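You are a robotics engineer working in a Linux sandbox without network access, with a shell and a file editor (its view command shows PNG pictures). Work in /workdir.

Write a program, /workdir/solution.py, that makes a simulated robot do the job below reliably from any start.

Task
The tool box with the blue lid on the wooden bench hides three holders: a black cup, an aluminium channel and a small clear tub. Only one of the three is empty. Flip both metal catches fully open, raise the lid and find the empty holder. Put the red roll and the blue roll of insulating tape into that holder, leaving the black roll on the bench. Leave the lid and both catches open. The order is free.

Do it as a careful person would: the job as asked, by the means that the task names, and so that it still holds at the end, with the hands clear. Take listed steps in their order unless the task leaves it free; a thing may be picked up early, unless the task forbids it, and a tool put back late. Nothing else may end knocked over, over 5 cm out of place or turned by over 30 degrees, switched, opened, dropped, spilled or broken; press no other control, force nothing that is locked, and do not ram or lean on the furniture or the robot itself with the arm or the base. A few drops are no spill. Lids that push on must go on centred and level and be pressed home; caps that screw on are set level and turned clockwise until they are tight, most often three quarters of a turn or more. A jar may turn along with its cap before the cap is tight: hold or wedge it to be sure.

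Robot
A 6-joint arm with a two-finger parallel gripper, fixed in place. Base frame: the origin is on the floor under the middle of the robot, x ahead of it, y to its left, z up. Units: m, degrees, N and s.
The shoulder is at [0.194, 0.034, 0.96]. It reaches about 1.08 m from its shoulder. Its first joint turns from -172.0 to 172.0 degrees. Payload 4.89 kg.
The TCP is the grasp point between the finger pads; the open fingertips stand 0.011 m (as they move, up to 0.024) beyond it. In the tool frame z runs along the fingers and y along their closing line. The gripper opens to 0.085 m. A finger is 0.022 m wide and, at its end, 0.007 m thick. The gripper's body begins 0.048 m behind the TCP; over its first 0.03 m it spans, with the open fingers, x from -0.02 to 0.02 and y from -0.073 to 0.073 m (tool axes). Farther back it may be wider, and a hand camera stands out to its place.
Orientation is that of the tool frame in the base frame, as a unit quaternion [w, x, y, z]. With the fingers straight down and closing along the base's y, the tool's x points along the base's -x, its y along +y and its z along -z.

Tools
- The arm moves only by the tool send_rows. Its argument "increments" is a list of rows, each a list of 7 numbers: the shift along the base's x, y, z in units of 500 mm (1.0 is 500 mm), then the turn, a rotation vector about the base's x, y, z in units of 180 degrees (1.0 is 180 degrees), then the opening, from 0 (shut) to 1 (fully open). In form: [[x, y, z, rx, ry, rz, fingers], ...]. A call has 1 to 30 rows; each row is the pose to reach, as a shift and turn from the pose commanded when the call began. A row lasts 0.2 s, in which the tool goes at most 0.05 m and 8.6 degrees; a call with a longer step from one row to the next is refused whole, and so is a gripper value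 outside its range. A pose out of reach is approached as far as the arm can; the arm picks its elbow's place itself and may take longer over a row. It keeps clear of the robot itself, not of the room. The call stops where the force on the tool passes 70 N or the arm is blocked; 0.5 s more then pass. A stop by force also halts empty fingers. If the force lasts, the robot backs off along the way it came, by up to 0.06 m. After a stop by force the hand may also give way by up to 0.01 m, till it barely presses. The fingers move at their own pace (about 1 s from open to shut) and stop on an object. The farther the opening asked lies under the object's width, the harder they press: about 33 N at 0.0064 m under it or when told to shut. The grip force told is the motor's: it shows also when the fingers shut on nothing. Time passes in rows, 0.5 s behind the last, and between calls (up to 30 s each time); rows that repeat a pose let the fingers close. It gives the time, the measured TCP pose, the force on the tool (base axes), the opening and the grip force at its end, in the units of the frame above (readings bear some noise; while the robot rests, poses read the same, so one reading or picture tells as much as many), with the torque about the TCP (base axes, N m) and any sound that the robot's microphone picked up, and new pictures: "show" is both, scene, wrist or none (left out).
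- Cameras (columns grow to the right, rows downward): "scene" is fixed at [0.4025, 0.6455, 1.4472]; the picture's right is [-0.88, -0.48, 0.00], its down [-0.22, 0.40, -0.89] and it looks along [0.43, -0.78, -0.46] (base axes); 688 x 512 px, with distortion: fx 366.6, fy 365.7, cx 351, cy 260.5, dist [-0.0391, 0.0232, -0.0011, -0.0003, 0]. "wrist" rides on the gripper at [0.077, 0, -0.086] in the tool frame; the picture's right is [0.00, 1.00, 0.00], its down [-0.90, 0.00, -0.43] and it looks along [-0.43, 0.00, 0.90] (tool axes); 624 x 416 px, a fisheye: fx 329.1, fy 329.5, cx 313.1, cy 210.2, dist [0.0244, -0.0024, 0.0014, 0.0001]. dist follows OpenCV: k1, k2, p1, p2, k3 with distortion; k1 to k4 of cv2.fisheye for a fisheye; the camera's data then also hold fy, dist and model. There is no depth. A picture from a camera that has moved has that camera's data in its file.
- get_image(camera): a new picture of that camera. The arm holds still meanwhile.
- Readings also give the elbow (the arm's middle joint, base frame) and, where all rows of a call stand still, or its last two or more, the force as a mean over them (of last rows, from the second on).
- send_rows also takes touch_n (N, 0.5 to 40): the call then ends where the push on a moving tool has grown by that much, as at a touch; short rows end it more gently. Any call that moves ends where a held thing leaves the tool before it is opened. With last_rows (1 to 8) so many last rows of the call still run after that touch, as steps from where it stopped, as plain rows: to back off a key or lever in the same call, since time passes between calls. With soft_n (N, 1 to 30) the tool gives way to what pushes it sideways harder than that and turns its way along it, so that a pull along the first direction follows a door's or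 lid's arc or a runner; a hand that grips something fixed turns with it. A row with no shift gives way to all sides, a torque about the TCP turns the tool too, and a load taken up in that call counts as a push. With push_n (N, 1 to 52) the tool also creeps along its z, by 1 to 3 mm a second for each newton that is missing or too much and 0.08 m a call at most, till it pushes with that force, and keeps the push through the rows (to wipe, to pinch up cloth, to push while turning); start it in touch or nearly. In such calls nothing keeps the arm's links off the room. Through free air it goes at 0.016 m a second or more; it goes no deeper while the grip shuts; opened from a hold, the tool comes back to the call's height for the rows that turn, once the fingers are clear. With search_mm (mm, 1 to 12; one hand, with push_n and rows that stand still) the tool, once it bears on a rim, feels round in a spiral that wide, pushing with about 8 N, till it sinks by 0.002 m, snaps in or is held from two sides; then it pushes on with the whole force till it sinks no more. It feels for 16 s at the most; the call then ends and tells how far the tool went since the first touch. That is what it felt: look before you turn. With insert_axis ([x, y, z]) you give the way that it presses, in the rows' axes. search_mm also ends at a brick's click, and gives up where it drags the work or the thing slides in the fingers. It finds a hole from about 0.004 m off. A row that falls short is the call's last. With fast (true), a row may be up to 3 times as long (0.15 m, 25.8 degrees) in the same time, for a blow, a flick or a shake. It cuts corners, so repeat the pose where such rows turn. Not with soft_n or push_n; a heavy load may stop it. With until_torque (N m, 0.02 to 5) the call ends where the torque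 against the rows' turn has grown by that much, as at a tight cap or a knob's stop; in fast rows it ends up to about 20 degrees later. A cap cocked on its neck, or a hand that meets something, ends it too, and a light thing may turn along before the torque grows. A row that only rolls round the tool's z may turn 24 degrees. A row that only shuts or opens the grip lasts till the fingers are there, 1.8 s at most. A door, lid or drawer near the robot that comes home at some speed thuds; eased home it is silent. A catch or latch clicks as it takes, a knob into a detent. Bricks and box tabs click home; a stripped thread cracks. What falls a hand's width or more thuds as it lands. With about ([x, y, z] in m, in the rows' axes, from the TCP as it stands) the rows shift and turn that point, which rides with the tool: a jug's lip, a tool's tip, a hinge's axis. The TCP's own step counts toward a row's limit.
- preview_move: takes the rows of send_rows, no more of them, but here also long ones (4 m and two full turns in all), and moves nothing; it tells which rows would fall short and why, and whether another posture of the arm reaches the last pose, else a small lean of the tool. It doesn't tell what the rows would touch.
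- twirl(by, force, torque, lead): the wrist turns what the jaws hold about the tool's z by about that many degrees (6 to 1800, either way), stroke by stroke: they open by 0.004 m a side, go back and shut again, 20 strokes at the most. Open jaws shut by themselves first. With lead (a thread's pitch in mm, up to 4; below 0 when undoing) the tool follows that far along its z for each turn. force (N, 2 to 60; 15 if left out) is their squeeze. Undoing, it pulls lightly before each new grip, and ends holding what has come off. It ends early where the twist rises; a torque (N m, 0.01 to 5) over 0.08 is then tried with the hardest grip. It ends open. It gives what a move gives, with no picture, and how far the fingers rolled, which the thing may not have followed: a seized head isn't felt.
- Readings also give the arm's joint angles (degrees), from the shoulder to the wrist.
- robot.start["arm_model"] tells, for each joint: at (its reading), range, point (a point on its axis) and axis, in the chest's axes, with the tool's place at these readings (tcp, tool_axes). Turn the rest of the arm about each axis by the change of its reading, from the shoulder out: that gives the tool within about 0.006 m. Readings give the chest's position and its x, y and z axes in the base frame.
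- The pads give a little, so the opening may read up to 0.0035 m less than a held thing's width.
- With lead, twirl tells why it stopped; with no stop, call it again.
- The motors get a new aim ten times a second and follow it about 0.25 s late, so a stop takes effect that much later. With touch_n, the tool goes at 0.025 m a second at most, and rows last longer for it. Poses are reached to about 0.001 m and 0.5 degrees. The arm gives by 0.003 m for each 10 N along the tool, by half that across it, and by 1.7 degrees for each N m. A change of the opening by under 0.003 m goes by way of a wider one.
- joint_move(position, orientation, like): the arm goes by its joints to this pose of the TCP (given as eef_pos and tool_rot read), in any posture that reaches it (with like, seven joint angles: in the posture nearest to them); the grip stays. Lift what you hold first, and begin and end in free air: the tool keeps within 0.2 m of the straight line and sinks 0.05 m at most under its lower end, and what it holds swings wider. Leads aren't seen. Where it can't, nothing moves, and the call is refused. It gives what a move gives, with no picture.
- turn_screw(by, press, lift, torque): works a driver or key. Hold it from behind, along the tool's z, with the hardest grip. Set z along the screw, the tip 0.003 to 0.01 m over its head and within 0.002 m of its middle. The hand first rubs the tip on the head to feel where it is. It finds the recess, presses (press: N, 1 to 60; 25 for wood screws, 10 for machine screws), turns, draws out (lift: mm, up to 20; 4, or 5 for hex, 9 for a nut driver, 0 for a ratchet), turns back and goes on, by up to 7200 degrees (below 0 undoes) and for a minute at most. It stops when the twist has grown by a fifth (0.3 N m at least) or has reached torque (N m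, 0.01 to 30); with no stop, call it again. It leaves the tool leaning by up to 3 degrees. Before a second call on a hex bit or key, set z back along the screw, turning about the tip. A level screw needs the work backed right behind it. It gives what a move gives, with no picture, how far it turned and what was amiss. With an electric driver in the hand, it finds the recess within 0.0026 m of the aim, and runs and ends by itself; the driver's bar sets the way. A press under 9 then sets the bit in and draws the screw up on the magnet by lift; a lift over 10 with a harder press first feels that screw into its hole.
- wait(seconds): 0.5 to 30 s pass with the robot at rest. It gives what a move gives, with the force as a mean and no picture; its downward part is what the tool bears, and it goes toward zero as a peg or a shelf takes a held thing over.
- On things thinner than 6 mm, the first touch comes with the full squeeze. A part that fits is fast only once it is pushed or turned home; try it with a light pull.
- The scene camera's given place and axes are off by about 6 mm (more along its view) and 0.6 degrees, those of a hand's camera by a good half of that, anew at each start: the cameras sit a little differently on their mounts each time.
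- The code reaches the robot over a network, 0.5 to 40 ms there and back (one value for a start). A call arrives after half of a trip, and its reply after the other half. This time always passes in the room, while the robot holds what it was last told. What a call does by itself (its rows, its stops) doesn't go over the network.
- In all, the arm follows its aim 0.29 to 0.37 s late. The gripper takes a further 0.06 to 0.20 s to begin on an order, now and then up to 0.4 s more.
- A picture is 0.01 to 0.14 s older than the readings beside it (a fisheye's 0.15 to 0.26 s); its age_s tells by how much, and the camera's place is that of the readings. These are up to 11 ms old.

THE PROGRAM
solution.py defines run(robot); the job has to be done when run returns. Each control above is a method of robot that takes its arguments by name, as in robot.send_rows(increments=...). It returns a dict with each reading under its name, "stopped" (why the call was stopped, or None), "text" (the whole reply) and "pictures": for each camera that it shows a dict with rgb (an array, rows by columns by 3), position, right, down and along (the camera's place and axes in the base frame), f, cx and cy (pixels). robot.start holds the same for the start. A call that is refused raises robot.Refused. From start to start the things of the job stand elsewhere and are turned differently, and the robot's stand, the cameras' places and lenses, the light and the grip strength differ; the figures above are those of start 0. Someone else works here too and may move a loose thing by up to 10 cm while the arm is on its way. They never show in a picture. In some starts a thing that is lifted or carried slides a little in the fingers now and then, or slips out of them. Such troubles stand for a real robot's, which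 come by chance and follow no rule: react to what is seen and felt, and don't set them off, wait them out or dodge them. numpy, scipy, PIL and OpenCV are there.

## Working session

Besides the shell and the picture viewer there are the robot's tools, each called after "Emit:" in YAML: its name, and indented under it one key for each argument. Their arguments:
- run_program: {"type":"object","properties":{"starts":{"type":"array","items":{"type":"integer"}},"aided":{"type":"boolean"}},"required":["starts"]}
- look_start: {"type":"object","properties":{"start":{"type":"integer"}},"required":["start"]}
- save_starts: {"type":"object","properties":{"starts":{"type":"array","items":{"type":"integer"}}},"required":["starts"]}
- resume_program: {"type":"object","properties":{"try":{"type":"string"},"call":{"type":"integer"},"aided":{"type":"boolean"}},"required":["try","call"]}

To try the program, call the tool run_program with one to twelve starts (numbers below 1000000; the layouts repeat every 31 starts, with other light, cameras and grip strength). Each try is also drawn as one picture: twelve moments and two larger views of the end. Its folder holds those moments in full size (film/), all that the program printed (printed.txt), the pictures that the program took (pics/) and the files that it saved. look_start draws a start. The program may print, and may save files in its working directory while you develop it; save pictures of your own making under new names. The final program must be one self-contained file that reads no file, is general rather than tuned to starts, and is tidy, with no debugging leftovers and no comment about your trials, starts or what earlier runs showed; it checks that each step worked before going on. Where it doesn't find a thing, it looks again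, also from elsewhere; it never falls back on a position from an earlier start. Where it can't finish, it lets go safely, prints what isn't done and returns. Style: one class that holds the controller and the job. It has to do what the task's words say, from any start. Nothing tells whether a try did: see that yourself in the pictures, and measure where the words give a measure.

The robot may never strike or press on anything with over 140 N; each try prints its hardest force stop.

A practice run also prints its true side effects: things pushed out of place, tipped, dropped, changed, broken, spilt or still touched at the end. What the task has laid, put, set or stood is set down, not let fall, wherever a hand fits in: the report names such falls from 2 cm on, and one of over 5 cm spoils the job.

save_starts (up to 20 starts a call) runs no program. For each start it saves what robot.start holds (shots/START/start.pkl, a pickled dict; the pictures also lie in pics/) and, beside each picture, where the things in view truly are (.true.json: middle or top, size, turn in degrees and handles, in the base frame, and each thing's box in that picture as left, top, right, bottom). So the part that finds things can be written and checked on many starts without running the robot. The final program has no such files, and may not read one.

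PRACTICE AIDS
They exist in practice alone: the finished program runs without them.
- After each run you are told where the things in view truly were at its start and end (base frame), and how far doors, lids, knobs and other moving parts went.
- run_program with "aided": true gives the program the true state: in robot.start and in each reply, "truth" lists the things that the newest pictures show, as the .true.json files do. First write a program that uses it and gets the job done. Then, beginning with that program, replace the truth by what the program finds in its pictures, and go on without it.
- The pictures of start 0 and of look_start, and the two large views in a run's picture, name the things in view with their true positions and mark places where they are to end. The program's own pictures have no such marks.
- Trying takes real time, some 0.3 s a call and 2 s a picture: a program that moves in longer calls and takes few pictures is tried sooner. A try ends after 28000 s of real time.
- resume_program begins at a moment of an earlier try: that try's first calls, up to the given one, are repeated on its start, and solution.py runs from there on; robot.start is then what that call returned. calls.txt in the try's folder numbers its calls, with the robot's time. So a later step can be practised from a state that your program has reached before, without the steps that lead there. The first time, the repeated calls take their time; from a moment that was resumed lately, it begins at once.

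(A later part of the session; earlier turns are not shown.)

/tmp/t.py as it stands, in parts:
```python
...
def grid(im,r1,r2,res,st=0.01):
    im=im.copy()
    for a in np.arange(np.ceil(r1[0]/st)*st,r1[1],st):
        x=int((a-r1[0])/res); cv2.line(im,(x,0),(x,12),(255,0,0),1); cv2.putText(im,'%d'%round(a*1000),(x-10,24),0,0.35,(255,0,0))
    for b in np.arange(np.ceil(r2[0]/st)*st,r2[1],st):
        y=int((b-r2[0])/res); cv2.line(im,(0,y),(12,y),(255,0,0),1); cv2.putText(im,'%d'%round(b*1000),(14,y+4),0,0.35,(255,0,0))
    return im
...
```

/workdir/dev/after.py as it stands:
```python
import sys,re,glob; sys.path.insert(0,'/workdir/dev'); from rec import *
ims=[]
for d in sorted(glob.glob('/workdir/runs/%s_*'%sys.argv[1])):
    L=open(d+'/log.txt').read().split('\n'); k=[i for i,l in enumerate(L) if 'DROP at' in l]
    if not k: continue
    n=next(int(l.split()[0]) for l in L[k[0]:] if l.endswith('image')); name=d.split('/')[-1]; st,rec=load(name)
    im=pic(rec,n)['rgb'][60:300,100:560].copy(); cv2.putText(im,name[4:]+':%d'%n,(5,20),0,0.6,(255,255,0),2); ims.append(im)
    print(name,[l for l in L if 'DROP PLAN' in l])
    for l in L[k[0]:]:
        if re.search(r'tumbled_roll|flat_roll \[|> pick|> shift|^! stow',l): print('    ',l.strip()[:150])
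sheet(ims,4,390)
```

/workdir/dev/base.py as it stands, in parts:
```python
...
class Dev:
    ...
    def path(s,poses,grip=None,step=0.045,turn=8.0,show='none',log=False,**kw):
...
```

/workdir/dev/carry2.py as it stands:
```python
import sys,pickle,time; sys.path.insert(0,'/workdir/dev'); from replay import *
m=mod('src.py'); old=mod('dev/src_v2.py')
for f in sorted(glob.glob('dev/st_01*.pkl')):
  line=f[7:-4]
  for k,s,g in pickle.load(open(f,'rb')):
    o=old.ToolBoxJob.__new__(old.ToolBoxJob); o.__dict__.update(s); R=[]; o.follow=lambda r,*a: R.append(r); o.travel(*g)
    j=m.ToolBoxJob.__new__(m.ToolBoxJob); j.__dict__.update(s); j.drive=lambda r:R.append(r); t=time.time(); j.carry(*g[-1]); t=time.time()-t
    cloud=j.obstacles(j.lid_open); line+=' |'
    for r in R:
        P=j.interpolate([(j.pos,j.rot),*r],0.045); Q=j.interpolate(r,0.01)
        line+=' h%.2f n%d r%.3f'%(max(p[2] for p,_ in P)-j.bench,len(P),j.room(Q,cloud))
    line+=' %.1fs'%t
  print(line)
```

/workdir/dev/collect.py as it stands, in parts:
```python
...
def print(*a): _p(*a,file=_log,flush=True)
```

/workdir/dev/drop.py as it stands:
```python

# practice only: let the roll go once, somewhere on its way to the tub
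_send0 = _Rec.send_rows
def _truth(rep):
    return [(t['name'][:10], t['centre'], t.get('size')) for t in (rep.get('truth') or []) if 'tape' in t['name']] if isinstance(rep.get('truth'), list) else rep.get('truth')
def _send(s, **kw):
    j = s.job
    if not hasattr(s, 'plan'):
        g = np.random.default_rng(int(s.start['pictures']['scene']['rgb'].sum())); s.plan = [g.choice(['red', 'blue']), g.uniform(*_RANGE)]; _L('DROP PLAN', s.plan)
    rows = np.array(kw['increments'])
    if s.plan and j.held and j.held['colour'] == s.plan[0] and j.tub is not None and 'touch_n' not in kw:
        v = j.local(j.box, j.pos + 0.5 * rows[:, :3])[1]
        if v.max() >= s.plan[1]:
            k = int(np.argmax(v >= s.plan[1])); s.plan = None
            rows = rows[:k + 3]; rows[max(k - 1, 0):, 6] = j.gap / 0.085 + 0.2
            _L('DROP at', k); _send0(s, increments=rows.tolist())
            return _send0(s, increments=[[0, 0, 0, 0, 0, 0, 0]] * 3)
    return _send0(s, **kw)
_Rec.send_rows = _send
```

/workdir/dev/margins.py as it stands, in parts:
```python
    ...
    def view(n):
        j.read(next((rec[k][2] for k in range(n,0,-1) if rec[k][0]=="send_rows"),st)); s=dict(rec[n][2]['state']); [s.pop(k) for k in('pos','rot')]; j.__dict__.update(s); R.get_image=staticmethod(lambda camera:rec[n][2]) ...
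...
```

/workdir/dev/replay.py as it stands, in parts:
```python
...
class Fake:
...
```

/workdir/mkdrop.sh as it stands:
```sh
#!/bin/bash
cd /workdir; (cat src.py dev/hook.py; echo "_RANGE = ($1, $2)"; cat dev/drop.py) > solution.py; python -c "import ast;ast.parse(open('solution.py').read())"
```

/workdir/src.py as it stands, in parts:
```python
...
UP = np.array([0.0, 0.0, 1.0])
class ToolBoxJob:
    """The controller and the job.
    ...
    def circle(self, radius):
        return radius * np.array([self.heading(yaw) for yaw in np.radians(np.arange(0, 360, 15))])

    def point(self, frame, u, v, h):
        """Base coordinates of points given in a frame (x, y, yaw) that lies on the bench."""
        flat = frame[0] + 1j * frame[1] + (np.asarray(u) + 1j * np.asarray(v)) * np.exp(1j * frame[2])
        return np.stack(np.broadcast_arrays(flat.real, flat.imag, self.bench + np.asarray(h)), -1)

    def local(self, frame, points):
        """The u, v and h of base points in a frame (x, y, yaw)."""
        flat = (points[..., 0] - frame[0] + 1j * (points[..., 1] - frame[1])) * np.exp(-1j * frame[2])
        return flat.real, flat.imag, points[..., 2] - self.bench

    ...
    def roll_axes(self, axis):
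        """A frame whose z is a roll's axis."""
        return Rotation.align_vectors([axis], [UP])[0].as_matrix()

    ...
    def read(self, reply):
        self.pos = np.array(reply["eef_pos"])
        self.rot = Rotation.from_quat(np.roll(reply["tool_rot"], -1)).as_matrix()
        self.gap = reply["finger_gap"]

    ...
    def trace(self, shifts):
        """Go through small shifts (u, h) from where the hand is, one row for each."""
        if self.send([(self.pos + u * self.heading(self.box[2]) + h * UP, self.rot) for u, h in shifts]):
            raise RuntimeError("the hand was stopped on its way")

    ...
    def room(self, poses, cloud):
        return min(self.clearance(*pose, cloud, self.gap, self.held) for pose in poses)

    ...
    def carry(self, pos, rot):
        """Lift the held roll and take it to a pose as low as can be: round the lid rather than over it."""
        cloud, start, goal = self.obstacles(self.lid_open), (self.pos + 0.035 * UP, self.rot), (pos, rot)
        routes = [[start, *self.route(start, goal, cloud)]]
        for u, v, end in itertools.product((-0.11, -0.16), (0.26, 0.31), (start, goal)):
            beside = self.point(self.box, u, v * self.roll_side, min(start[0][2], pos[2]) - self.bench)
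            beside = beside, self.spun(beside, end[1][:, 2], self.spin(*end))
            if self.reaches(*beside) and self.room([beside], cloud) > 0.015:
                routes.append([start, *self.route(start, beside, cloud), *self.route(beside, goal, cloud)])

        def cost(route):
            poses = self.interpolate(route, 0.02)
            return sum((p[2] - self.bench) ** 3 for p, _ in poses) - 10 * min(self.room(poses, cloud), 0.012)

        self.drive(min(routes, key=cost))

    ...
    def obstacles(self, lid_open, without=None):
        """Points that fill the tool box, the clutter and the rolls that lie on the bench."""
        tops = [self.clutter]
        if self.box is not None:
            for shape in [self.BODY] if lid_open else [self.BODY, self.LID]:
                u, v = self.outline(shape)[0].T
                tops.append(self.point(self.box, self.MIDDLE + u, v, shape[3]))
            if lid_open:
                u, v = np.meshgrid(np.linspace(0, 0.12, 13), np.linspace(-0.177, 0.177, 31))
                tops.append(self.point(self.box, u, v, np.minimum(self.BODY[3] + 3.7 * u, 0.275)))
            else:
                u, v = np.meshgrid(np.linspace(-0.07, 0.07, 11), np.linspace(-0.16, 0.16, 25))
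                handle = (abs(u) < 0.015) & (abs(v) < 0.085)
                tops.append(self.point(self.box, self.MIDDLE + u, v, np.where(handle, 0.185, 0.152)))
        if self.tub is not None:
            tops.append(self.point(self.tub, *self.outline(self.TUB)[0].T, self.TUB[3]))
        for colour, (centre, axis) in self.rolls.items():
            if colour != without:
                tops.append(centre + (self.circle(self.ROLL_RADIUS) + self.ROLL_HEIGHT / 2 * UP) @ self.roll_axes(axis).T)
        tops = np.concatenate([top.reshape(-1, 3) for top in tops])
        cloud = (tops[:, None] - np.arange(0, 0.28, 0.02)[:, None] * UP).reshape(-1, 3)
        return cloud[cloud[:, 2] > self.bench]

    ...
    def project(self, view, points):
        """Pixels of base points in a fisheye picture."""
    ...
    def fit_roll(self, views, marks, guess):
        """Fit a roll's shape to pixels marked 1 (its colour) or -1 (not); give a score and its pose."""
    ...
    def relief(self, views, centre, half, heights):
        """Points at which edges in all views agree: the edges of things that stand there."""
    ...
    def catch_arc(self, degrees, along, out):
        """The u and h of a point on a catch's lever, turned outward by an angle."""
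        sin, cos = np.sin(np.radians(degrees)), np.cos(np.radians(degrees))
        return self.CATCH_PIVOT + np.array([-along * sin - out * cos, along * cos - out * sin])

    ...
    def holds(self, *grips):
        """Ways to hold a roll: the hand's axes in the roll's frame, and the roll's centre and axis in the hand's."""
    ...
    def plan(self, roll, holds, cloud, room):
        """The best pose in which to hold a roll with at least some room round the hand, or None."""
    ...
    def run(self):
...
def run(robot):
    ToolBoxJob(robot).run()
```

```bash
cd /workdir && python - <<'EOF'
s=open('src.py').read()
def rep(a,b,n=1):
    global s
    assert s.count(a)==n,(s.count(a),a); s=s.replace(a,b)
rep('''        for u, v, end in itertools.product((-0.11, -0.16), (0.26, 0.31), (start, goal)):
''','''        for (u, v), end in itertools.product(((-0.11, 0.28), (-0.17, 0.28)), (start, goal)):
''')
rep('self.room([beside], cloud) > 0.015','self.room([beside], cloud) > 0.02')
rep('10 * min(self.room(poses, cloud), 0.012)','10 * min(self.room(poses, cloud), 0.018)')
open('src.py','w').write(s)
EOF
python dev/carry2.py | awk '{o=$1; for(i=2;i<=NF;i++) if($i=="|") o=o" | "$(i+4)" "$(i+5)" "$(i+6)" "$(i+7); print o}'
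```

```text
012_start3 | h0.18 n21 r0.027 3.2s | h0.17 n17 r0.032 2.7s
013_start62 | h0.06 n4 r0.029 0.8s | h0.18 n19 r0.023 2.9s | h0.15 n16 r0.023 2.1s
013_start64 | h0.15 n20 r0.021 1.8s | h0.18 n19 r0.026 3.2s
013_start71 | h0.26 n19 r0.017 1.0s | h0.15 n13 r0.016 1.3s
013_start72 | h0.12 n10 r0.004 2.5s | h0.17 n16 r0.035 0.6s | h0.15 n14 r0.022 2.0s
013_start73 | h0.06 n3 r0.057 0.7s | h0.17 n41 r0.019 3.8s | h0.15 n25 r0.020 2.3s
013_start75 | h0.06 n4 r0.036 0.3s | h0.18 n16 r0.023 1.7s | h0.15 n16 r0.019 2.1s
013_start82 | h0.06 n3 r0.026 0.0s | h0.22 n17 r0.026 0.8s | h0.15 n14 r0.021 2.0s
013_start84 | h0.15 n23 r0.020 2.2s | h0.18 n38 r0.025 5.1s
014_start63 | h0.15 n15 r0.021 1.1s | h0.15 n13 r0.021 1.9s
014_start66 | h0.15 n16 r0.020 0.4s | h0.15 n12 r0.021 1.8s
014_start67 | h0.17 n16 r0.035 0.6s | h0.15 n16 r0.021 2.0s
014_start68 | h0.18 n20 r0.029 2.9s | h0.15 n15 r0.022 1.9s
014_start69 | h0.15 n14 r0.020 0.7s | h0.15 n13 r0.020 2.0s
014_start70 | h0.15 n15 r0.012 0.4s | h0.17 n21 r0.025 1.8s
014_start74 | h0.15 n16 r0.023 2.0s | h0.15 n18 r0.020 2.3s
014_start76 | h0.15 n17 r0.021 2.6s | h0.15 n15 r0.020 2.0s
014_start77 | h0.21 n18 r0.031 0.7s | h0.15 n15 r0.023 2.0s
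014_start78 | h0.15 n14 r0.022 0.4s | h0.15 n14 r0.020 1.9s
014_start79 | h0.15 n17 r0.021 2.3s | h0.18 n18 r0.022 3.3s | h0.15 n17 r0.022 3.2s
015_start80 | h0.17 n17 r0.028 1.7s | h0.15 n16 r0.021 2.2s
015_start81 | h0.15 n14 r0.020 2.0s | h0.15 n18 r0.021 2.1s
015_start83 | h0.18 n43 r0.022 1.5s | h0.15 n15 r0.021 2.0s
015_start85 | h0.06 n3 r0.057 0.7s | h0.15 n16 r0.021 1.9s | h0.17 n19 r0.028 2.9s
015_start86 | h0.15 n13 r0.020 1.8s | h0.17 n20 r0.020 3.2s
015_start87 | h0.17 n18 r0.019 1.7s | h0.15 n16 r0.023 1.9s
015_start88 | h0.15 n22 r0.021 3.0s | h0.15 n14 r0.020 1.9s
015_start89 | h0.15 n16 r0.021 1.2s | h0.15 n13 r0.021 2.0s
015_start90 | h0.15 n16 r0.020 0.4s | h0.15 n14 r0.024 2.4s | h0.15 n12 r0.021 3.4s
015_start91 | h0.15 n15 r0.021 0.4s | h0.15 n13 r0.020 1.9s
015_start92 | h0.06 n3 r0.033 0.8s | h0.17 n20 r0.021 3.1s | h0.15 n16 r0.020 2.1s
```

```bash
cd /workdir && python - <<'EOF'
s=open('src.py').read()
def rep(a,b,n=1):
    global s
    assert s.count(a)==n,(s.count(a),a); s=s.replace(a,b)
rep('''        for (u, v), end in itertools.product(((-0.11, 0.28), (-0.17, 0.28)), (start, goal)):
            beside = self.point(self.box, u, v * self.roll_side, min(start[0][2], pos[2]) - self.bench)
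''','''        for (u, h), end in itertools.product(((-0.11, 0.07), (-0.17, 0.07), (-0.11, 0.13)), (start, goal)):
            beside = self.point(self.box, u, 0.28 * self.roll_side, h)
''')
open('src.py','w').write(s)
EOF
python dev/carry2.py | awk '{o=$1; for(i=2;i<=NF;i++) if($i=="|") o=o" | "$(i+4)" "$(i+5)" "$(i+6); print o}'
cat > dev/face.py <<'EOF'
import sys,pickle,time; sys.path.insert(0,'/workdir/dev'); from replay import *
old=mod('dev/src_v2.py'); m=mod('src.py')
r=Fake('017_start16',148); 
# skip the injected extra call
j=old.ToolBoxJob(r); f=r.send_rows
def send(**k):
    rep=f(**k)
    if r.n==122: rep=f(**k)
    return rep
r.send_rows=send
def pick(c,p):
    if r.n>130: raise Stop
    return old.ToolBoxJob.pick(j,c,p)
j.pick=pick
try: j.run()
except Stop: pass
print(r.n); n=m.ToolBoxJob.__new__(m.ToolBoxJob); n.__dict__.update(j.__dict__); n.blocked_grips=[]
for _ in range(5):
    p=n.plan(n.rolls['blue'],n.holds(n.OUTER_GRIP,n.WALL_GRIP,n.FACE_GRIP),n.obstacles(True,'blue'),-0.008); print(p['pos'],p['rot'][:,2],p['centre'],p['room']); n.blocked_grips.append(p['pos'])
EOF
grep -B2 -A4 'DROP at' runs/017_start16/log.txt | cut -c1-150; python dev/face.py
```

```text
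012_start3 | h0.15 n20 r0.019 | h0.15 n16 r0.019
013_start62 | h0.06 n4 r0.029 | h0.15 n18 r0.019 | h0.15 n16 r0.027
013_start64 | h0.15 n20 r0.026 | h0.15 n18 r0.019
013_start71 | h0.16 n16 r0.032 | h0.15 n13 r0.016
013_start72 | h0.13 n9 r0.004 | h0.16 n15 r0.024 | h0.15 n13 r0.022
013_start73 | h0.06 n3 r0.057 | h0.15 n40 r0.020 | h0.15 n19 r0.020
013_start75 | h0.06 n4 r0.036 | h0.15 n15 r0.019 | h0.15 n16 r0.027
013_start82 | h0.06 n3 r0.026 | h0.16 n17 r0.024 | h0.15 n13 r0.021
013_start84 | h0.15 n22 r0.025 | h0.15 n37 r0.021
014_start63 | h0.15 n15 r0.026 | h0.15 n13 r0.021
014_start66 | h0.15 n19 r0.024 | h0.15 n12 r0.021
014_start67 | h0.16 n16 r0.024 | h0.15 n16 r0.027
014_start68 | h0.15 n19 r0.019 | h0.15 n15 r0.027
014_start69 | h0.15 n14 r0.019 | h0.15 n13 r0.020
014_start70 | h0.15 n15 r0.012 | h0.15 n21 r0.019
014_start74 | h0.15 n16 r0.027 | h0.15 n18 r0.024
014_start76 | h0.15 n17 r0.025 | h0.15 n15 r0.027
014_start77 | h0.16 n15 r0.031 | h0.15 n15 r0.027
014_start78 | h0.15 n14 r0.022 | h0.15 n14 r0.020
014_start79 | h0.15 n17 r0.027 | h0.15 n17 r0.019 | h0.15 n17 r0.027
015_start80 | h0.15 n16 r0.019 | h0.15 n16 r0.027
015_start81 | h0.15 n13 r0.020 | h0.15 n18 r0.027
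015_start83 | h0.15 n42 r0.020 | h0.15 n15 r0.027
015_start85 | h0.06 n3 r0.057 | h0.15 n16 r0.027 | h0.15 n18 r0.018
015_start86 | h0.15 n13 r0.020 | h0.15 n19 r0.019
015_start87 | h0.15 n17 r0.019 | h0.15 n16 r0.026
015_start88 | h0.15 n22 r0.027 | h0.15 n14 r0.021
015_start89 | h0.16 n16 r0.025 | h0.15 n13 r0.021
015_start90 | h0.15 n19 r0.021 | h0.15 n14 r0.027 | h0.15 n12 r0.021
015_start91 | h0.15 n15 r0.024 | h0.15 n13 r0.020
015_start92 | h0.06 n3 r0.033 | h0.15 n19 r0.019 | h0.15 n16 r0.027
    120 t237 11 rows T3 [-0.165, -0.2707, 0.0293] F [0.7, -0.4, -0.3] gap 0.0343 q 68.9 0.3 
    121 t238 3 rows  [-0.165, -0.2709, 0.0293] F [0.1, -0.4, 0.5] gap 0.017 q 68.9 0.3 
DROP at 8
    122 t242 11 rows  [-0.0874, 0.0601, 0.1472] F [0.4, -0.2, -0.1] gap 0.0344 q 46.4 -3.7 
    123 t245 3 rows  [-0.0882, 0.0609, 0.1463] F [-0.2, 0.0, 0.0] gap 0.0 q 46.7 -3.7 
! stow RuntimeError('the roll slipped out of the fingers')
> recover []
Trying to put the blue roll into the tub: the roll slipped out of the fingers.
148
[0.6181 0.5361 0.9161] [-0.1673 -0.0146 -0.9858] [-0.018  0.     0.029] 0.009369823854678551
[0.6108 0.537  0.9211] [ 0.0924 -0.0395 -0.9949] [-0.018  0.     0.029] 0.007055959930139723
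[0.6024 0.5378 0.924 ] [ 0.3458 -0.0618 -0.9363] [-0.018  0.     0.029] 0.0019615473220691696
[0.6181 0.5361 0.9161] [-0.1673 -0.0146 -0.9858] [-0.018  0.     0.029] 0.009369823854678551
[0.6108 0.537  0.9211] [ 0.0924 -0.0395 -0.9949] [-0.018  0.     0.029] 0.007055959930139723
```

```bash
cd /workdir && awk 'length>120{print NR": "length": "$0}' src.py; python -m pyflakes src.py 2>&1 | head
```

```text
245: 122:                 tops.append(centre + (self.circle(self.ROLL_RADIUS) + self.ROLL_HEIGHT / 2 * UP) @ self.roll_axes(axis).T)
319: 121:         return (seen[..., :2] * scale[..., None] * (view["f"], view["fy"]) + (view["cx"], view["cy"])).astype(np.float32)
476: 127:         grid = self.point((*near[:2], 0), *np.meshgrid(steps, steps, np.arange(0.004, 0.11, 0.006))).reshape(len(steps), -1, 3)
482: 123:         votes = sum(cv2.remap(mark, self.project(view, grid), None, cv2.INTER_NEAREST) for view, mark in zip(views, marks))
520: 128:             poses = np.r_[best, np.repeat(best, 10, axis=0) + spread * noise.normal(size=(200, 6)) * np.repeat([0.005, 0.2], 3)]
636: 123:             self.trace([self.catch_arc(turn, 0.047, 0.006) - self.catch_arc(0, 0.047, 0.006) - (0, 0.002 * (1 - turn / 70))
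789: 131:         spots = self.point(self.box, *np.meshgrid(np.arange(-0.14, 0.05, 0.045), self.roll_side * np.arange(0.28, 0.47, 0.045)), 0)
python3.13: No module named pyflakes
```

```bash
cd /workdir && python - <<'EOF'
s=open('src.py').read()
def rep(a,b,n=1):
    global s
    assert s.count(a)==n,(s.count(a),a); s=s.replace(a,b)
rep('''        for colour, (centre, axis) in self.rolls.items():
            if colour != without:
                tops.append(centre + (self.circle(self.ROLL_RADIUS) + self.ROLL_HEIGHT / 2 * UP) @ self.roll_axes(axis).T)
''','''        rim = self.circle(self.ROLL_RADIUS) + self.ROLL_HEIGHT / 2 * UP
        for colour, (centre, axis) in self.rolls.items():
            if colour != without:
                tops.append(centre + rim @ self.roll_axes(axis).T)
''')
rep('''        return (seen[..., :2] * scale[..., None] * (view["f"], view["fy"]) + (view["cx"], view["cy"])).astype(np.float32)
''','''        pixels = seen[..., :2] * scale[..., None] * (view["f"], view["fy"]) + (view["cx"], view["cy"])
        return pixels.astype(np.float32)
''')
rep('''        grid = self.point((*near[:2], 0), *np.meshgrid(steps, steps, np.arange(0.004, 0.11, 0.006))).reshape(len(steps), -1, 3)
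        marks = []
''','''        grid = self.point((*near[:2], 0), *np.meshgrid(steps, steps, np.arange(0.004, 0.11, 0.006)))
        marks, votes = [], 0
''')
rep('''        votes = sum(cv2.remap(mark, self.project(view, grid), None, cv2.INTER_NEAREST) for view, mark in zip(views, marks))
        labels, _ = ndimage.label(ndimage.binary_dilation(votes.reshape(len(steps), len(steps), -1) >= 3))
        sizes = np.bincount(labels.ravel())[1:]
        fits = [self.fit_roll(views, marks, grid.reshape(-1, 3)[labels.ravel() == label].mean(0))
''','''            votes += cv2.remap(marks[-1], self.project(view, grid.reshape(len(grid), -1, 3)), None, cv2.INTER_NEAREST)
        labels, _ = ndimage.label(ndimage.binary_dilation(votes.reshape(grid.shape[:3]) >= 3))
        sizes = np.bincount(labels.ravel())[1:]
        fits = [self.fit_roll(views, marks, grid[labels == label].mean(0))
''')
rep('''            poses = np.r_[best, np.repeat(best, 10, axis=0) + spread * noise.normal(size=(200, 6)) * np.repeat([0.005, 0.2], 3)]
''','''            changes = spread * noise.normal(size=(200, 6)) * np.repeat([0.005, 0.2], 3)
            poses = np.r_[best, np.repeat(best, 10, axis=0) + changes]
''')
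rep('''            self.trace([self.catch_arc(turn, 0.047, 0.006) - self.catch_arc(0, 0.047, 0.006) - (0, 0.002 * (1 - turn / 70))
''','''            tab = self.catch_arc(0, 0.047, 0.006)
            self.trace([self.catch_arc(turn, 0.047, 0.006) - tab - (0, 0.002 * (1 - turn / 70))
''')
rep('''        spots = self.point(self.box, *np.meshgrid(np.arange(-0.14, 0.05, 0.045), self.roll_side * np.arange(0.28, 0.47, 0.045)), 0)
        spots = sorted(spots.reshape(-1, 3), key=lambda spot: 0.05 * np.linalg.norm(spot - plan["pos"])
                       - np.linalg.norm((cloud - spot)[:, :2], axis=1).min(initial=0.09))
''','''        spots = [self.point(self.box, u, v * self.roll_side, 0)
                 for v in np.arange(0.28, 0.47, 0.045) for u in np.arange(-0.14, 0.05, 0.045)]
        spots.sort(key=lambda spot: 0.05 * np.linalg.norm(spot - plan["pos"])
                   - np.linalg.norm((cloud - spot)[:, :2], axis=1).min(initial=0.09))
''')
open('src.py','w').write(s)
EOF
awk 'length>120{print NR": "length": "$0}' src.py; ./mkdrop.sh -0.04 0.06
```

```text
(no output)
```

Emit:
run_program:
  starts: [16,22,24,9]
  aided: true

```text
start 16: the program ran to its end; ended at 356 s after 189 calls; force stops 0; side effects: none; picture: runs/018_start16/film.png
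truly, at the start (base frame, m): left tool box catch middle [0.454, 0.569, 0.951], turned to 0.0 degrees (shut 0.0, open 100.0); right tool box catch middle [0.597, 0.426, 0.951], turned to 0.0 degrees (shut 0.0, open 100.0); tool box lid middle [0.592, 0.564, 0.986], turned to -0.0 degrees (shut 0.0, open 105.0); insulating tape middle [0.735, 0.299, 0.859], turned -123.0 degrees; insulating tape middle [0.863, 0.279, 0.859], turned 119.0 degrees
truly, at the end (base frame, m): left tool box catch middle [0.439, 0.554, 0.913], turned to 100.0 degrees (shut 0.0, open 100.0); right tool box catch middle [0.582, 0.412, 0.913], turned to 100.0 degrees (shut 0.0, open 100.0); tool box lid middle [0.704, 0.676, 1.024], turned to 105.0 degrees (shut 0.0, open 105.0); insulating tape middle [0.565, 0.595, 0.867], turned -97.0 degrees; spare parts box middle [0.541, 0.62, 0.884], turned -45.0 degrees; insulating tape middle [0.513, 0.647, 0.867], turned -178.0 degrees; tool box middle [0.594, 0.566, 0.896], turned -45.0 degrees; fifty millimetre setting block middle [0.682, 0.527, 0.883], turned -45.0 degrees; sorting cup middle [0.682, 0.527, 0.886], turned -45.0 degrees; blue plastic cap middle [0.63, 0.467, 0.861], turned -45.0 degrees; aluminium channel middle [0.629, 0.467, 0.86], turned -45.0 degrees; bench scale tare button middle [0.338, 0.77, 0.869], slid to -0.0 (shut 0.0, open 0.002); insulating tape middle [0.841, 0.418, 0.859], turned -45.0 degrees
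truly, parts that move: left tool box catch turns from 0 (shut) to 100 (open) degrees: 0 at the start, 0 to 100 on the way, 100 at the end; right tool box catch turns from 0 (shut) to 100 (open) degrees: 0 at the start, 0 to 100 on the way, 100 at the end; tool box lid turns from 0 (shut) to 105 (open) degrees: -0 at the start, -0 to 105 on the way, 105 at the end; bench scale tare button slides from 0 (shut) to 2 (open) mm: -0 at the start, -0 to -0 on the way, -0 at the end; spray cleaner trigger turns from 0 (shut) to 20 (open) degrees: -0 at the start, -0 to -0 on the way, -0 at the end; left side bench drawer slides from 0 (shut) to 415 (open) mm: 0 at the start, 0 to 0 on the way, 0 at the end; right side bench drawer slides from 0 (shut) to 415 (open) mm: 0 at the start, 0 to 0 on the way, 0 at the end
Trying to put the blue roll into the tub: the roll slipped out of the fingers.
Both rolls lie in the tub; the lid and both catches are open.

start 22: the program ran to its end; ended at 519 s after 275 calls; force stops 0; side effects: none; picture: runs/018_start22/film.png
truly, at the start (base frame, m): left tool box catch middle [0.573, 0.431, 0.951], turned to 0.0 degrees (shut 0.0, open 100.0); right tool box catch middle [0.573, 0.229, 0.951], turned to 0.0 degrees (shut 0.0, open 100.0); tool box lid middle [0.667, 0.33, 0.986], turned to -0.0 degrees (shut 0.0, open 105.0); insulating tape middle [0.826, 0.083, 0.859], turned 80.0 degrees; insulating tape middle [0.893, -0.123, 0.859], turned -48.0 degrees
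truly, at the end (base frame, m): left tool box catch middle [0.551, 0.431, 0.913], turned to 100.0 degrees (shut 0.0, open 100.0); right tool box catch middle [0.551, 0.229, 0.913], turned to 100.0 degrees (shut 0.0, open 100.0); tool box lid middle [0.825, 0.33, 1.024], turned to 105.0 degrees (shut 0.0, open 105.0); insulating tape middle [0.613, 0.342, 0.884], turned -62.0 degrees; spare parts box middle [0.669, 0.407, 0.884], turned -90.0 degrees; insulating tape middle [0.671, 0.444, 0.867], turned 0.0 degrees; tool box middle [0.67, 0.33, 0.896], turned -90.0 degrees; fifty millimetre setting block middle [0.705, 0.24, 0.883], turned -90.0 degrees; sorting cup middle [0.705, 0.24, 0.886], turned -90.0 degrees; blue plastic cap middle [0.624, 0.235, 0.861], turned -90.0 degrees; aluminium channel middle [0.624, 0.235, 0.86], turned -90.0 degrees; insulating tape middle [0.74, 0.05, 0.859], turned -90.0 degrees
truly, parts that move: left tool box catch turns from 0 (shut) to 100 (open) degrees: 0 at the start, 0 to 100 on the way, 100 at the end; right tool box catch turns from 0 (shut) to 100 (open) degrees: 0 at the start, 0 to 100 on the way, 100 at the end; tool box lid turns from 0 (shut) to 105 (open) degrees: -0 at the start, -0 to 105 on the way, 105 at the end; spray cleaner trigger turns from 0 (shut) to 20 (open) degrees: -0 at the start, -0 to -0 on the way, -0 at the end; right side bench drawer slides from 0 (shut) to 415 (open) mm: 0 at the start, 0 to 0 on the way, 0 at the end; left side bench drawer slides from 0 (shut) to 415 (open) mm: 0 at the start, 0 to 0 on the way, 0 at the end; bench scale tare button slides from 0 (shut) to 2 (open) mm: -0 at the start, -0 to -0 on the way, -0 at the end
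Trying to put the blue roll into the tub: the roll slipped out of the fingers.
Trying to put the blue roll into the tub: the fingers met something on their way down.
Trying to put the blue roll into the tub: the fingers met something on their way down.
Trying to put the blue roll into the tub: the fingers met something on their way down.
Trying to put the blue roll into the tub: the fingers met something on their way down.
Trying to put the blue roll into the tub: the fingers met something on their way down.
Not done: put the blue roll into the tub; check the result.

start 24: the program ran to its end; ended at 339 s after 175 calls; force stops 0; side effects: none; picture: runs/018_start24/film.png
truly, at the start (base frame, m): left tool box catch middle [0.454, 0.498, 0.951], turned to 0.0 degrees (shut 0.0, open 100.0); right tool box catch middle [0.597, 0.355, 0.951], turned to 0.0 degrees (shut 0.0, open 100.0); tool box lid middle [0.592, 0.493, 0.986], turned to -0.0 degrees (shut 0.0, open 105.0); insulating tape middle [0.88, 0.441, 0.859], turned -111.0 degrees; insulating tape middle [0.772, 0.207, 0.859], turned 38.0 degrees
truly, at the end (base frame, m): left tool box catch middle [0.439, 0.483, 0.913], turned to 100.0 degrees (shut 0.0, open 100.0); right tool box catch middle [0.582, 0.341, 0.913], turned to 100.0 degrees (shut 0.0, open 100.0); tool box lid middle [0.704, 0.605, 1.024], turned to 105.0 degrees (shut 0.0, open 105.0); insulating tape middle [0.567, 0.527, 0.867], turned -25.0 degrees; spare parts box middle [0.538, 0.552, 0.884], turned -43.0 degrees; insulating tape middle [0.51, 0.578, 0.867], turned 74.0 degrees; tool box middle [0.594, 0.495, 0.896], turned -45.0 degrees; fifty millimetre setting block middle [0.682,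 0.456, 0.883], turned -45.0 degrees; sorting cup middle [0.683, 0.456, 0.886], turned -45.0 degrees; blue plastic cap middle [0.632, 0.4, 0.861], turned -48.0 degrees; aluminium channel middle [0.631, 0.4, 0.86], turned -48.0 degrees; bench scale tare button middle [0.338, 0.699, 0.869], slid to -0.0 (shut 0.0, open 0.002); insulating tape middle [0.841, 0.347, 0.859], turned -45.0 degrees
truly, parts that move: left tool box catch turns from 0 (shut) to 100 (open) degrees: 0 at the start, 0 to 100 on the way, 100 at the end; right tool box catch turns from 0 (shut) to 100 (open) degrees: 0 at the start, 0 to 100 on the way, 100 at the end; tool box lid turns from 0 (shut) to 105 (open) degrees: -0 at the start, -0 to 105 on the way, 105 at the end; spray cleaner trigger turns from 0 (shut) to 20 (open) degrees: -0 at the start, -0 to -0 on the way, -0 at the end; left side bench drawer slides from 0 (shut) to 415 (open) mm: 0 at the start, 0 to 0 on the way, 0 at the end; bench scale tare button slides from 0 (shut) to 2 (open) mm: -0 at the start, -0 to -0 on the way, -0 at the end; right side bench drawer slides from 0 (shut) to 415 (open) mm: 0 at the start, 0 to 0 on the way, 0 at the end
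Trying to put the blue roll into the tub: the roll slipped out of the fingers.
Both rolls lie in the tub; the lid and both catches are open.

start 9: the program ran to its end; ended at 497 s after 252 calls; force stops 0; side effects: none; picture: runs/018_start9/film.png
truly, at the start (base frame, m): left tool box catch middle [0.573, 0.431, 0.951], turned to 0.0 degrees (shut 0.0, open 100.0); right tool box catch middle [0.573, 0.229, 0.951], turned to 0.0 degrees (shut 0.0, open 100.0); tool box lid middle [0.667, 0.33, 0.986], turned to -0.0 degrees (shut 0.0, open 105.0); insulating tape middle [0.602, 0.063, 0.859], turned -147.0 degrees; insulating tape middle [0.881, -0.106, 0.859], turned 88.0 degrees
truly, at the end (base frame, m): left tool box catch middle [0.552, 0.431, 0.913], turned to 100.0 degrees (shut 0.0, open 100.0); right tool box catch middle [0.551, 0.229, 0.913], turned to 100.0 degrees (shut 0.0, open 100.0); tool box lid middle [0.825, 0.33, 1.024], turned to 105.0 degrees (shut 0.0, open 105.0); insulating tape middle [0.668, 0.376, 0.867], turned 46.0 degrees; spare parts box middle [0.669, 0.412, 0.884], turned -92.0 degrees; insulating tape middle [0.671, 0.451, 0.867], turned 143.0 degrees; tool box middle [0.67, 0.33, 0.896], turned -90.0 degrees; fifty millimetre setting block middle [0.705, 0.24, 0.883], turned -90.0 degrees; sorting cup middle [0.705, 0.24, 0.886], turned -90.0 degrees; blue plastic cap middle [0.625, 0.235, 0.861], turned -90.0 degrees; aluminium channel middle [0.623, 0.235, 0.86], turned -89.0 degrees; insulating tape middle [0.74, 0.05, 0.859], turned -90.0 degrees; bench scale tare button middle [0.634, 0.655, 0.869], slid to -0.0 (shut 0.0, open 0.002); yellow plastic cap middle [0.95, 0.491, 0.859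], turned -101.0 degrees
truly, parts that move: left tool box catch turns from 0 (shut) to 100 (open) degrees: 0 at the start, 0 to 100 on the way, 100 at the end; right tool box catch turns from 0 (shut) to 100 (open) degrees: 0 at the start, 0 to 100 on the way, 100 at the end; tool box lid turns from 0 (shut) to 105 (open) degrees: -0 at the start, -0 to 105 on the way, 105 at the end; bench scale tare button slides from 0 (shut) to 2 (open) mm: -0 at the start, -0 to -0 on the way, -0 at the end; spray cleaner trigger turns from 0 (shut) to 20 (open) degrees: -0 at the start, -0 to -0 on the way, -0 at the end; right side bench drawer slides from 0 (shut) to 415 (open) mm: 0 at the start, 0 to 0 on the way, 0 at the end; left side bench drawer slides from 0 (shut) to 415 (open) mm: 0 at the start, 0 to 0 on the way, 0 at the end
Trying to put the blue roll into the tub: the roll slipped out of the fingers.
Trying to put the blue roll into the tub: the roll slipped out of the fingers.
Both rolls lie in the tub; the lid and both catches are open.
```

```bash
cd /workdir && python dev/after.py 018 | cut -c1-170; grep -E "stopped in row" runs/018_start22/log.txt | cut -c1-110 | tail -6
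```

```text
018_start16 ["DROP PLAN [np.str_('blue'), -0.03602552120623702]"]
     ! stow RuntimeError('the roll slipped out of the fingers')
     = tumbled_roll [[0.6258, 0.4735, 0.8786], [-0.0153, -0.0368, 0.9992]]
     = flat_roll [[0.6264, 0.4726, 0.8671], [0.0, 0.0, 1.0]]
     = tumbled_roll [[0.6266, 0.4735, 0.8787], [-0.1538, -0.2106, 0.9654]]
     > pick ['blue', {'gap': 0.017, 'axis': [0.2079, 0.0, -0.9781], 'end': -1, 'spin_after': -0.0586, 'room_after': 0.0018, 'pos': [0.6151, 0.4896, 0.9013]
     = flat_roll [[0.5639, 0.5958, 0.8671], [0.0, 0.0, 1.0]]
     = flat_roll [[0.5121, 0.6485, 0.8671], [0.0, 0.0, 1.0]]
     = flat_roll [[0.5639, 0.5959, 0.8671], [0.0, 0.0, 1.0]]
018_start22 ["DROP PLAN [np.str_('blue'), 0.032053075495516024]"]
     ! stow RuntimeError('the roll slipped out of the fingers')
     = tumbled_roll [[0.6115, 0.3438, 0.8924], [0.8864, 0.4617, 0.0338]]
     > shift_roll ['blue']
     > pick ['blue', {'gap': 0.018, 'axis': [0.0, 1.0, -0.0], 'pos': [0.5997, 0.3645, 0.9168], 'room': -0.0056}]
     ! stow RuntimeError('the fingers met something on their way down')
     = tumbled_roll [[0.6128, 0.3416, 0.8898], [0.8903, 0.447, 0.0872]]
     > shift_roll ['blue']
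     > pick ['blue', {'gap': 0.018, 'axis': [0.0, 1.0, -0.0], 'pos': [0.6032, 0.355, 0.9197], 'room': -0.0062}]
     ! stow RuntimeError('the fingers met something on their way down')
     = tumbled_roll [[0.6126, 0.343, 0.8916], [0.8922, 0.4368, 0.1152]]
     > shift_roll ['blue']
     > pick ['blue', {'gap': 0.018, 'axis': [0.0, -1.0, -0.0], 'pos': [0.6147, 0.3305, 0.9233], 'room': -0.0079}]
     ! stow RuntimeError('the fingers met something on their way down')
     = tumbled_roll [[0.6109, 0.3413, 0.8885], [-0.896, -0.4439, 0.0055]]
     > shift_roll ['blue']
     > pick ['blue', {'gap': 0.018, 'axis': [0.0, -1.0, -0.0], 'pos': [0.6022, 0.3592, 0.9162], 'room': -0.0052}]
     ! stow RuntimeError('the fingers met something on their way down')
     = tumbled_roll [[0.6107, 0.3411, 0.8898], [-0.8784, -0.4779, 0.0044]]
     > shift_roll ['blue']
     > pick ['blue', {'gap': 0.018, 'axis': [0.0, 1.0, -0.0], 'pos': [0.6249, 0.3151, 0.9066], 'room': -0.0079}]
     ! stow RuntimeError('the fingers met something on their way down')
018_start24 ["DROP PLAN [np.str_('blue'), -0.018001417354007117]"]
     ! stow RuntimeError('the roll slipped out of the fingers')
     = flat_roll [[0.622, 0.4831, 0.8593], [0.0, 0.0, 1.0]]
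     = flat_roll [[0.6204, 0.4827, 0.8673], [0.0, 0.0, 1.0]]
     = tumbled_roll [[0.6223, 0.4819, 0.8662], [-0.1524, 0.0853, 0.9846]]
     > pick ['blue', {'gap': 0.017, 'axis': [0.2079, 0.0, -0.9781], 'end': -1, 'spin_after': 2.9845, 'room_after': 0.0017, 'pos': [0.606, 0.4657, 0.8856], 
     = flat_roll [[0.5669, 0.5279, 0.8593], [0.0, 0.0, 1.0]]
     = flat_roll [[0.5659, 0.5281, 0.8673], [0.0, 0.0, 1.0]]
     = flat_roll [[0.5087, 0.5794, 0.8673], [0.0, 0.0, 1.0]]
     = flat_roll [[0.566, 0.528, 0.8673], [0.0, 0.0, 1.0]]
018_start9 ["DROP PLAN [np.str_('blue'), 0.05738713833936986]"]
     ! stow RuntimeError('the roll slipped out of the fingers')
     = tumbled_roll [[0.6674, 0.3045, 0.8892], [-0.5164, -0.8544, 0.0576]]
     > shift_roll ['blue']
     > pick ['blue', {'gap': 0.018, 'axis': [0.0, 1.0, -0.0], 'pos': [0.6832, 0.297, 0.9185], 'room': 0.0042}]
     = flat_roll [[0.6621, -0.0391, 0.8594], [0.0, 0.0, 1.0]]
     > pick ['blue', {'gap': 0.017, 'axis': [0.0872, 0.0, -0.9962], 'end': -1, 'spin_after': -2.7436, 'room_after': 0.0024, 'pos': [0.6719, -0.0194, 0.8788
     ! stow RuntimeError('the roll slipped out of the fingers')
     = flat_roll [[0.653, 0.0202, 0.8594], [0.0, 0.0, 1.0]]
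     = flat_roll [[0.6531, 0.0198, 0.8594], [0.0, 0.0, 1.0]]
     > pick ['blue', {'gap': 0.017, 'axis': [0.0872, 0.0, -0.9962], 'end': -1, 'spin_after': -2.7085, 'room_after': 0.0018, 'pos': [0.6629, 0.0396, 0.8788]
     = flat_roll [[0.6691, 0.3778, 0.8674], [0.0, 0.0, 1.0]]
     = flat_roll [[0.6714, 0.4525, 0.8674], [0.0, 0.0, 1.0]]
     = flat_roll [[0.669, 0.3777, 0.8674], [0.0, 0.0, 1.0]]
    99 t206 21 rows T3 [-0.0862, 0.0903, 0.0382] F [-0.1, 0.7, 0.9] gap 0.017 q 69.3 23.0 ["stopped in row 20:
    154 t306 12 rows T6 [-0.1653, 0.0446, 0.1165] F [0.4, -0.4, 0.8] gap 0.0318 q 87.7 90.3 ["stopped in row 2
    182 t350 13 rows T6 [-0.1585, 0.0217, 0.1183] F [0.0, 1.4, 1.2] gap 0.0318 q 93.2 82.5 ["stopped in row 3:
    211 t400 13 rows T6 [-0.153, 0.0072, 0.1141] F [0.0, 0.1, 0.4] gap 0.0319 q 94.5 -92.6 ["stopped in row 4:
    240 t450 13 rows T6 [-0.1581, 0.034, 0.1171] F [0.7, -0.1, 0.4] gap 0.0318 q 86.7 87.0 ["stopped in row 3:
    270 t504 12 rows T6 [-0.1283, -0.0253, 0.0795] F [0.2, -0.2, -0.7] gap 0.0321 q 88.8 -114.7 ["stopped in r
```

View /workdir/v/m.png

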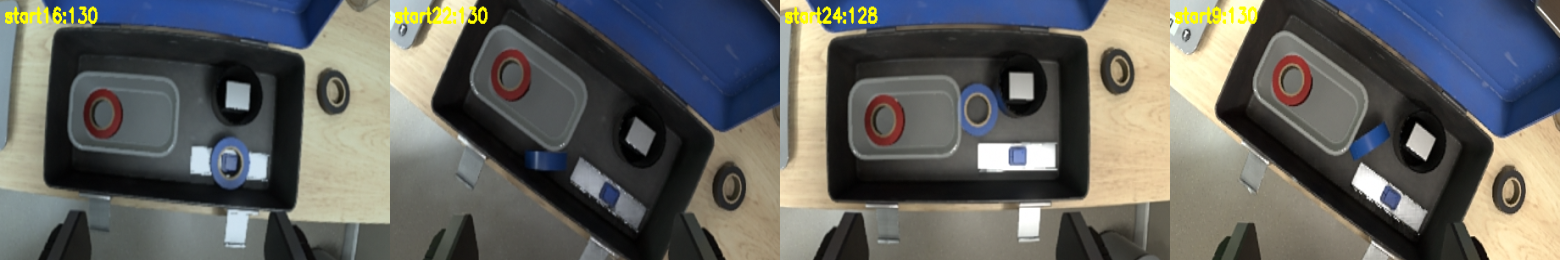

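```bash
cd /workdir && cat > dev/nonempty.py <<'EOF'
import sys; sys.path.insert(0,'/workdir/dev'); from replay import *
for name in sys.argv[1:]:
    m=mod('dev/src_v1_works.py'); r=Fake(name,10**6); j=m.ToolBoxJob(r); f=j.look_around; out=[]
    def la(t):
        v=f(t)
        if j.tub is not None and np.linalg.norm((t-j.tub)[:2])<0.05:
            e=j.relief(v,j.tub,0.096,np.arange(j.TUB_FLOOR,0.08,0.003)); u,w,_=j.local(j.tub,e)
            out.append(int(((abs(u)<0.017)&(abs(w)<0.053)).sum()))
        return v
    j.look_around=la; j.run(); print(name,out)
EOF
python dev/nonempty.py 014_start63 015_start86 014_start70 015_start91 | grep -v ^Both
(cat src.py dev/hook.py; cat <<'EOF'
_spot = ToolBoxJob.spot_box
ToolBoxJob.spot_box = lambda self, view: _spot(self, view) if view["model"] == "fisheye" else None
EOF
) > solution.py
```

```text
014_start63 [0]
015_start86 [0]
014_start70 [0]
015_start91 [0]
```

Emit:
run_program:
  starts: [0,10,2]
  aided: true

```text
start 0: the program ran to its end; ended at 342 s after 188 calls; force stops 0; side effects: none; picture: runs/019_start0/film.png
truly, at the start (base frame, m): left tool box catch middle [0.673, 0.031, 0.951], turned to 0.0 degrees (shut 0.0, open 100.0); right tool box catch middle [0.673, -0.171, 0.951], turned to 0.0 degrees (shut 0.0, open 100.0); tool box lid middle [0.767, -0.07, 0.986], turned to -0.0 degrees (shut 0.0, open 105.0); insulating tape middle [0.683, -0.546, 0.859], turned 174.0 degrees; insulating tape middle [0.951, -0.514, 0.859], turned -129.0 degrees
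truly, at the end (base frame, m): left tool box catch middle [0.652, 0.031, 0.913], turned to 100.0 degrees (shut 0.0, open 100.0); right tool box catch middle [0.652, -0.171, 0.913], turned to 100.0 degrees (shut 0.0, open 100.0); tool box lid middle [0.925, -0.07, 1.024], turned to 105.0 degrees (shut 0.0, open 105.0); insulating tape middle [0.773, -0.028, 0.867], turned -155.0 degrees; spare parts box middle [0.771, 0.006, 0.884], turned -90.0 degrees; insulating tape middle [0.772, 0.044, 0.867], turned -100.0 degrees; tool box middle [0.77, -0.07, 0.896], turned -90.0 degrees; fifty millimetre setting block middle [0.805, -0.16, 0.883], turned -90.0 degrees; sorting cup middle [0.805, -0.16, 0.886], turned -90.0 degrees; blue plastic cap middle [0.724, -0.165, 0.861], turned -90.0 degrees; aluminium channel middle [0.724, -0.165, 0.86], turned -90.0 degrees; bench scale tare button middle [0.734, 0.255, 0.869], slid to -0.0 (shut 0.0, open 0.002); yellow plastic cap middle [1.053, 0.027, 0.859], turned -91.0 degrees; insulating tape middle [0.84, -0.35, 0.859], turned -90.0 degrees
truly, parts that move: left tool box catch turns from 0 (shut) to 100 (open) degrees: 0 at the start, 0 to 100 on the way, 100 at the end; right tool box catch turns from 0 (shut) to 100 (open) degrees: 0 at the start, 0 to 100 on the way, 100 at the end; tool box lid turns from 0 (shut) to 105 (open) degrees: -0 at the start, -0 to 105 on the way, 105 at the end; bench scale tare button slides from 0 (shut) to 2 (open) mm: -0 at the start, -0 to -0 on the way, -0 at the end; spray cleaner trigger turns from 0 (shut) to 20 (open) degrees: -0 at the start, -0 to -0 on the way, -0 at the end; left side bench drawer slides from 0 (shut) to 415 (open) mm: 0 at the start, 0 to 0 on the way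, 0 at the end; right side bench drawer slides from 0 (shut) to 415 (open) mm: 0 at the start, 0 to 0 on the way, 0 at the end
Both rolls lie in the tub; the lid and both catches are open.

start 10: the program ran to its end; ended at 484 s after 289 calls; force stops 0; side effects: none; picture: runs/019_start10/film.png
truly, at the start (base frame, m): left tool box catch middle [0.454, 0.569, 0.951], turned to 0.0 degrees (shut 0.0, open 100.0); right tool box catch middle [0.597, 0.426, 0.951], turned to 0.0 degrees (shut 0.0, open 100.0); tool box lid middle [0.592, 0.564, 0.986], turned to -0.0 degrees (shut 0.0, open 105.0); insulating tape middle [0.83, 0.528, 0.859], turned -124.0 degrees; insulating tape middle [0.926, 0.289, 0.859], turned 116.0 degrees
truly, at the end (base frame, m): left tool box catch middle [0.441, 0.555, 0.913], turned to 100.0 degrees (shut 0.0, open 100.0); right tool box catch middle [0.582, 0.411, 0.913], turned to 100.0 degrees (shut 0.0, open 100.0); tool box lid middle [0.707, 0.674, 1.024], turned to 105.0 degrees (shut 0.0, open 105.0); insulating tape middle [0.568, 0.593, 0.867], turned -99.0 degrees; spare parts box middle [0.542, 0.621, 0.884], turned -45.0 degrees; insulating tape middle [0.514, 0.647, 0.867], turned 136.0 degrees; tool box middle [0.596, 0.566, 0.896], turned -46.0 degrees; fifty millimetre setting block middle [0.685, 0.526, 0.883], turned -45.0 degrees; sorting cup middle [0.685, 0.526, 0.886], turned -45.0 degrees; blue plastic cap middle [0.631, 0.466, 0.861], turned -45.0 degrees; aluminium channel middle [0.63, 0.466, 0.86], turned -45.0 degrees; insulating tape middle [0.841, 0.418, 0.859], turned -45.0 degrees; bench scale tare button middle [0.338, 0.77, 0.869], slid to -0.0 (shut 0.0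, open 0.002)
truly, parts that move: left tool box catch turns from 0 (shut) to 100 (open) degrees: 0 at the start, 0 to 100 on the way, 100 at the end; right tool box catch turns from 0 (shut) to 100 (open) degrees: 0 at the start, 0 to 100 on the way, 100 at the end; tool box lid turns from 0 (shut) to 105 (open) degrees: -0 at the start, -0 to 105 on the way, 105 at the end; spray cleaner trigger turns from 0 (shut) to 20 (open) degrees: -0 at the start, -0 to -0 on the way, -0 at the end; left side bench drawer slides from 0 (shut) to 415 (open) mm: 0 at the start, 0 to 0 on the way, 0 at the end; bench scale tare button slides from 0 (shut) to 2 (open) mm: -0 at the start, -0 to -0 on the way, -0 at the end; right side bench drawer slides from 0 (shut) to 415 (open) mm: 0 at the start, 0 to 0 on the way, 0 at the end
Trying to get the blue roll within easy reach: the fingers did not close on the roll.
Trying to get the blue roll within easy reach: the fingers did not close on the roll.
Trying to get the blue roll within easy reach: the fingers met something on their way down.
Both rolls lie in the tub; the lid and both catches are open.

start 2: the program ran to its end; ended at 329 s after 164 calls; force stops 0; side effects: none; picture: runs/019_start2/film.png
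truly, at the start (base frame, m): left tool box catch middle [0.623, 0.381, 0.951], turned to 0.0 degrees (shut 0.0, open 100.0); right tool box catch middle [0.623, 0.179, 0.951], turned to 0.0 degrees (shut 0.0, open 100.0); tool box lid middle [0.717, 0.28, 0.986], turned to -0.0 degrees (shut 0.0, open 105.0); insulating tape middle [0.88, -0.02, 0.859], turned 79.0 degrees; insulating tape middle [0.864, -0.187, 0.859], turned -21.0 degrees
truly, at the end (base frame, m): left tool box catch middle [0.601, 0.381, 0.913], turned to 100.0 degrees (shut 0.0, open 100.0); right tool box catch middle [0.601, 0.179, 0.913], turned to 100.0 degrees (shut 0.0, open 100.0); tool box lid middle [0.875, 0.28, 1.024], turned to 105.0 degrees (shut 0.0, open 105.0); insulating tape middle [0.718, 0.387, 0.867], turned 105.0 degrees; spare parts box middle [0.72, 0.352, 0.884], turned -90.0 degrees; insulating tape middle [0.721, 0.314, 0.867], turned 26.0 degrees; tool box middle [0.72, 0.28, 0.896], turned -90.0 degrees; fifty millimetre setting block middle [0.755, 0.19, 0.883], turned -90.0 degrees; sorting cup middle [0.755, 0.19, 0.886], turned -90.0 degrees; blue plastic cap middle [0.675, 0.185, 0.861], turned -90.0 degrees; aluminium channel middle [0.674, 0.185, 0.86], turned -90.0 degrees; insulating tape middle [0.79, 0.0, 0.859], turned -90.0 degrees; green plastic cap middle [0.999, 0.215, 0.859], turned -77.0 degrees; bench scale tare button middle [0.684, 0.605, 0.869], slid to -0.0 (shut 0.0, open 0.002)
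truly, parts that move: left tool box catch turns from 0 (shut) to 100 (open) degrees: 0 at the start, 0 to 100 on the way, 100 at the end; right tool box catch turns from 0 (shut) to 100 (open) degrees: 0 at the start, 0 to 100 on the way, 100 at the end; tool box lid turns from 0 (shut) to 105 (open) degrees: -0 at the start, -0 to 105 on the way, 105 at the end; bench scale tare button slides from 0 (shut) to 2 (open) mm: -0 at the start, -0 to -0 on the way, -0 at the end; spray cleaner trigger turns from 0 (shut) to 20 (open) degrees: -0 at the start, -0 to -0 on the way, -0 at the end; right side bench drawer slides from 0 (shut) to 415 (open) mm: 0 at the start, 0 to 0 on the way, 0 at the end; left side bench drawer slides from 0 (shut) to 415 (open) mm: 0 at the start, 0 to 0 on the way, 0 at the end
Both rolls lie in the tub; the lid and both catches are open.
```

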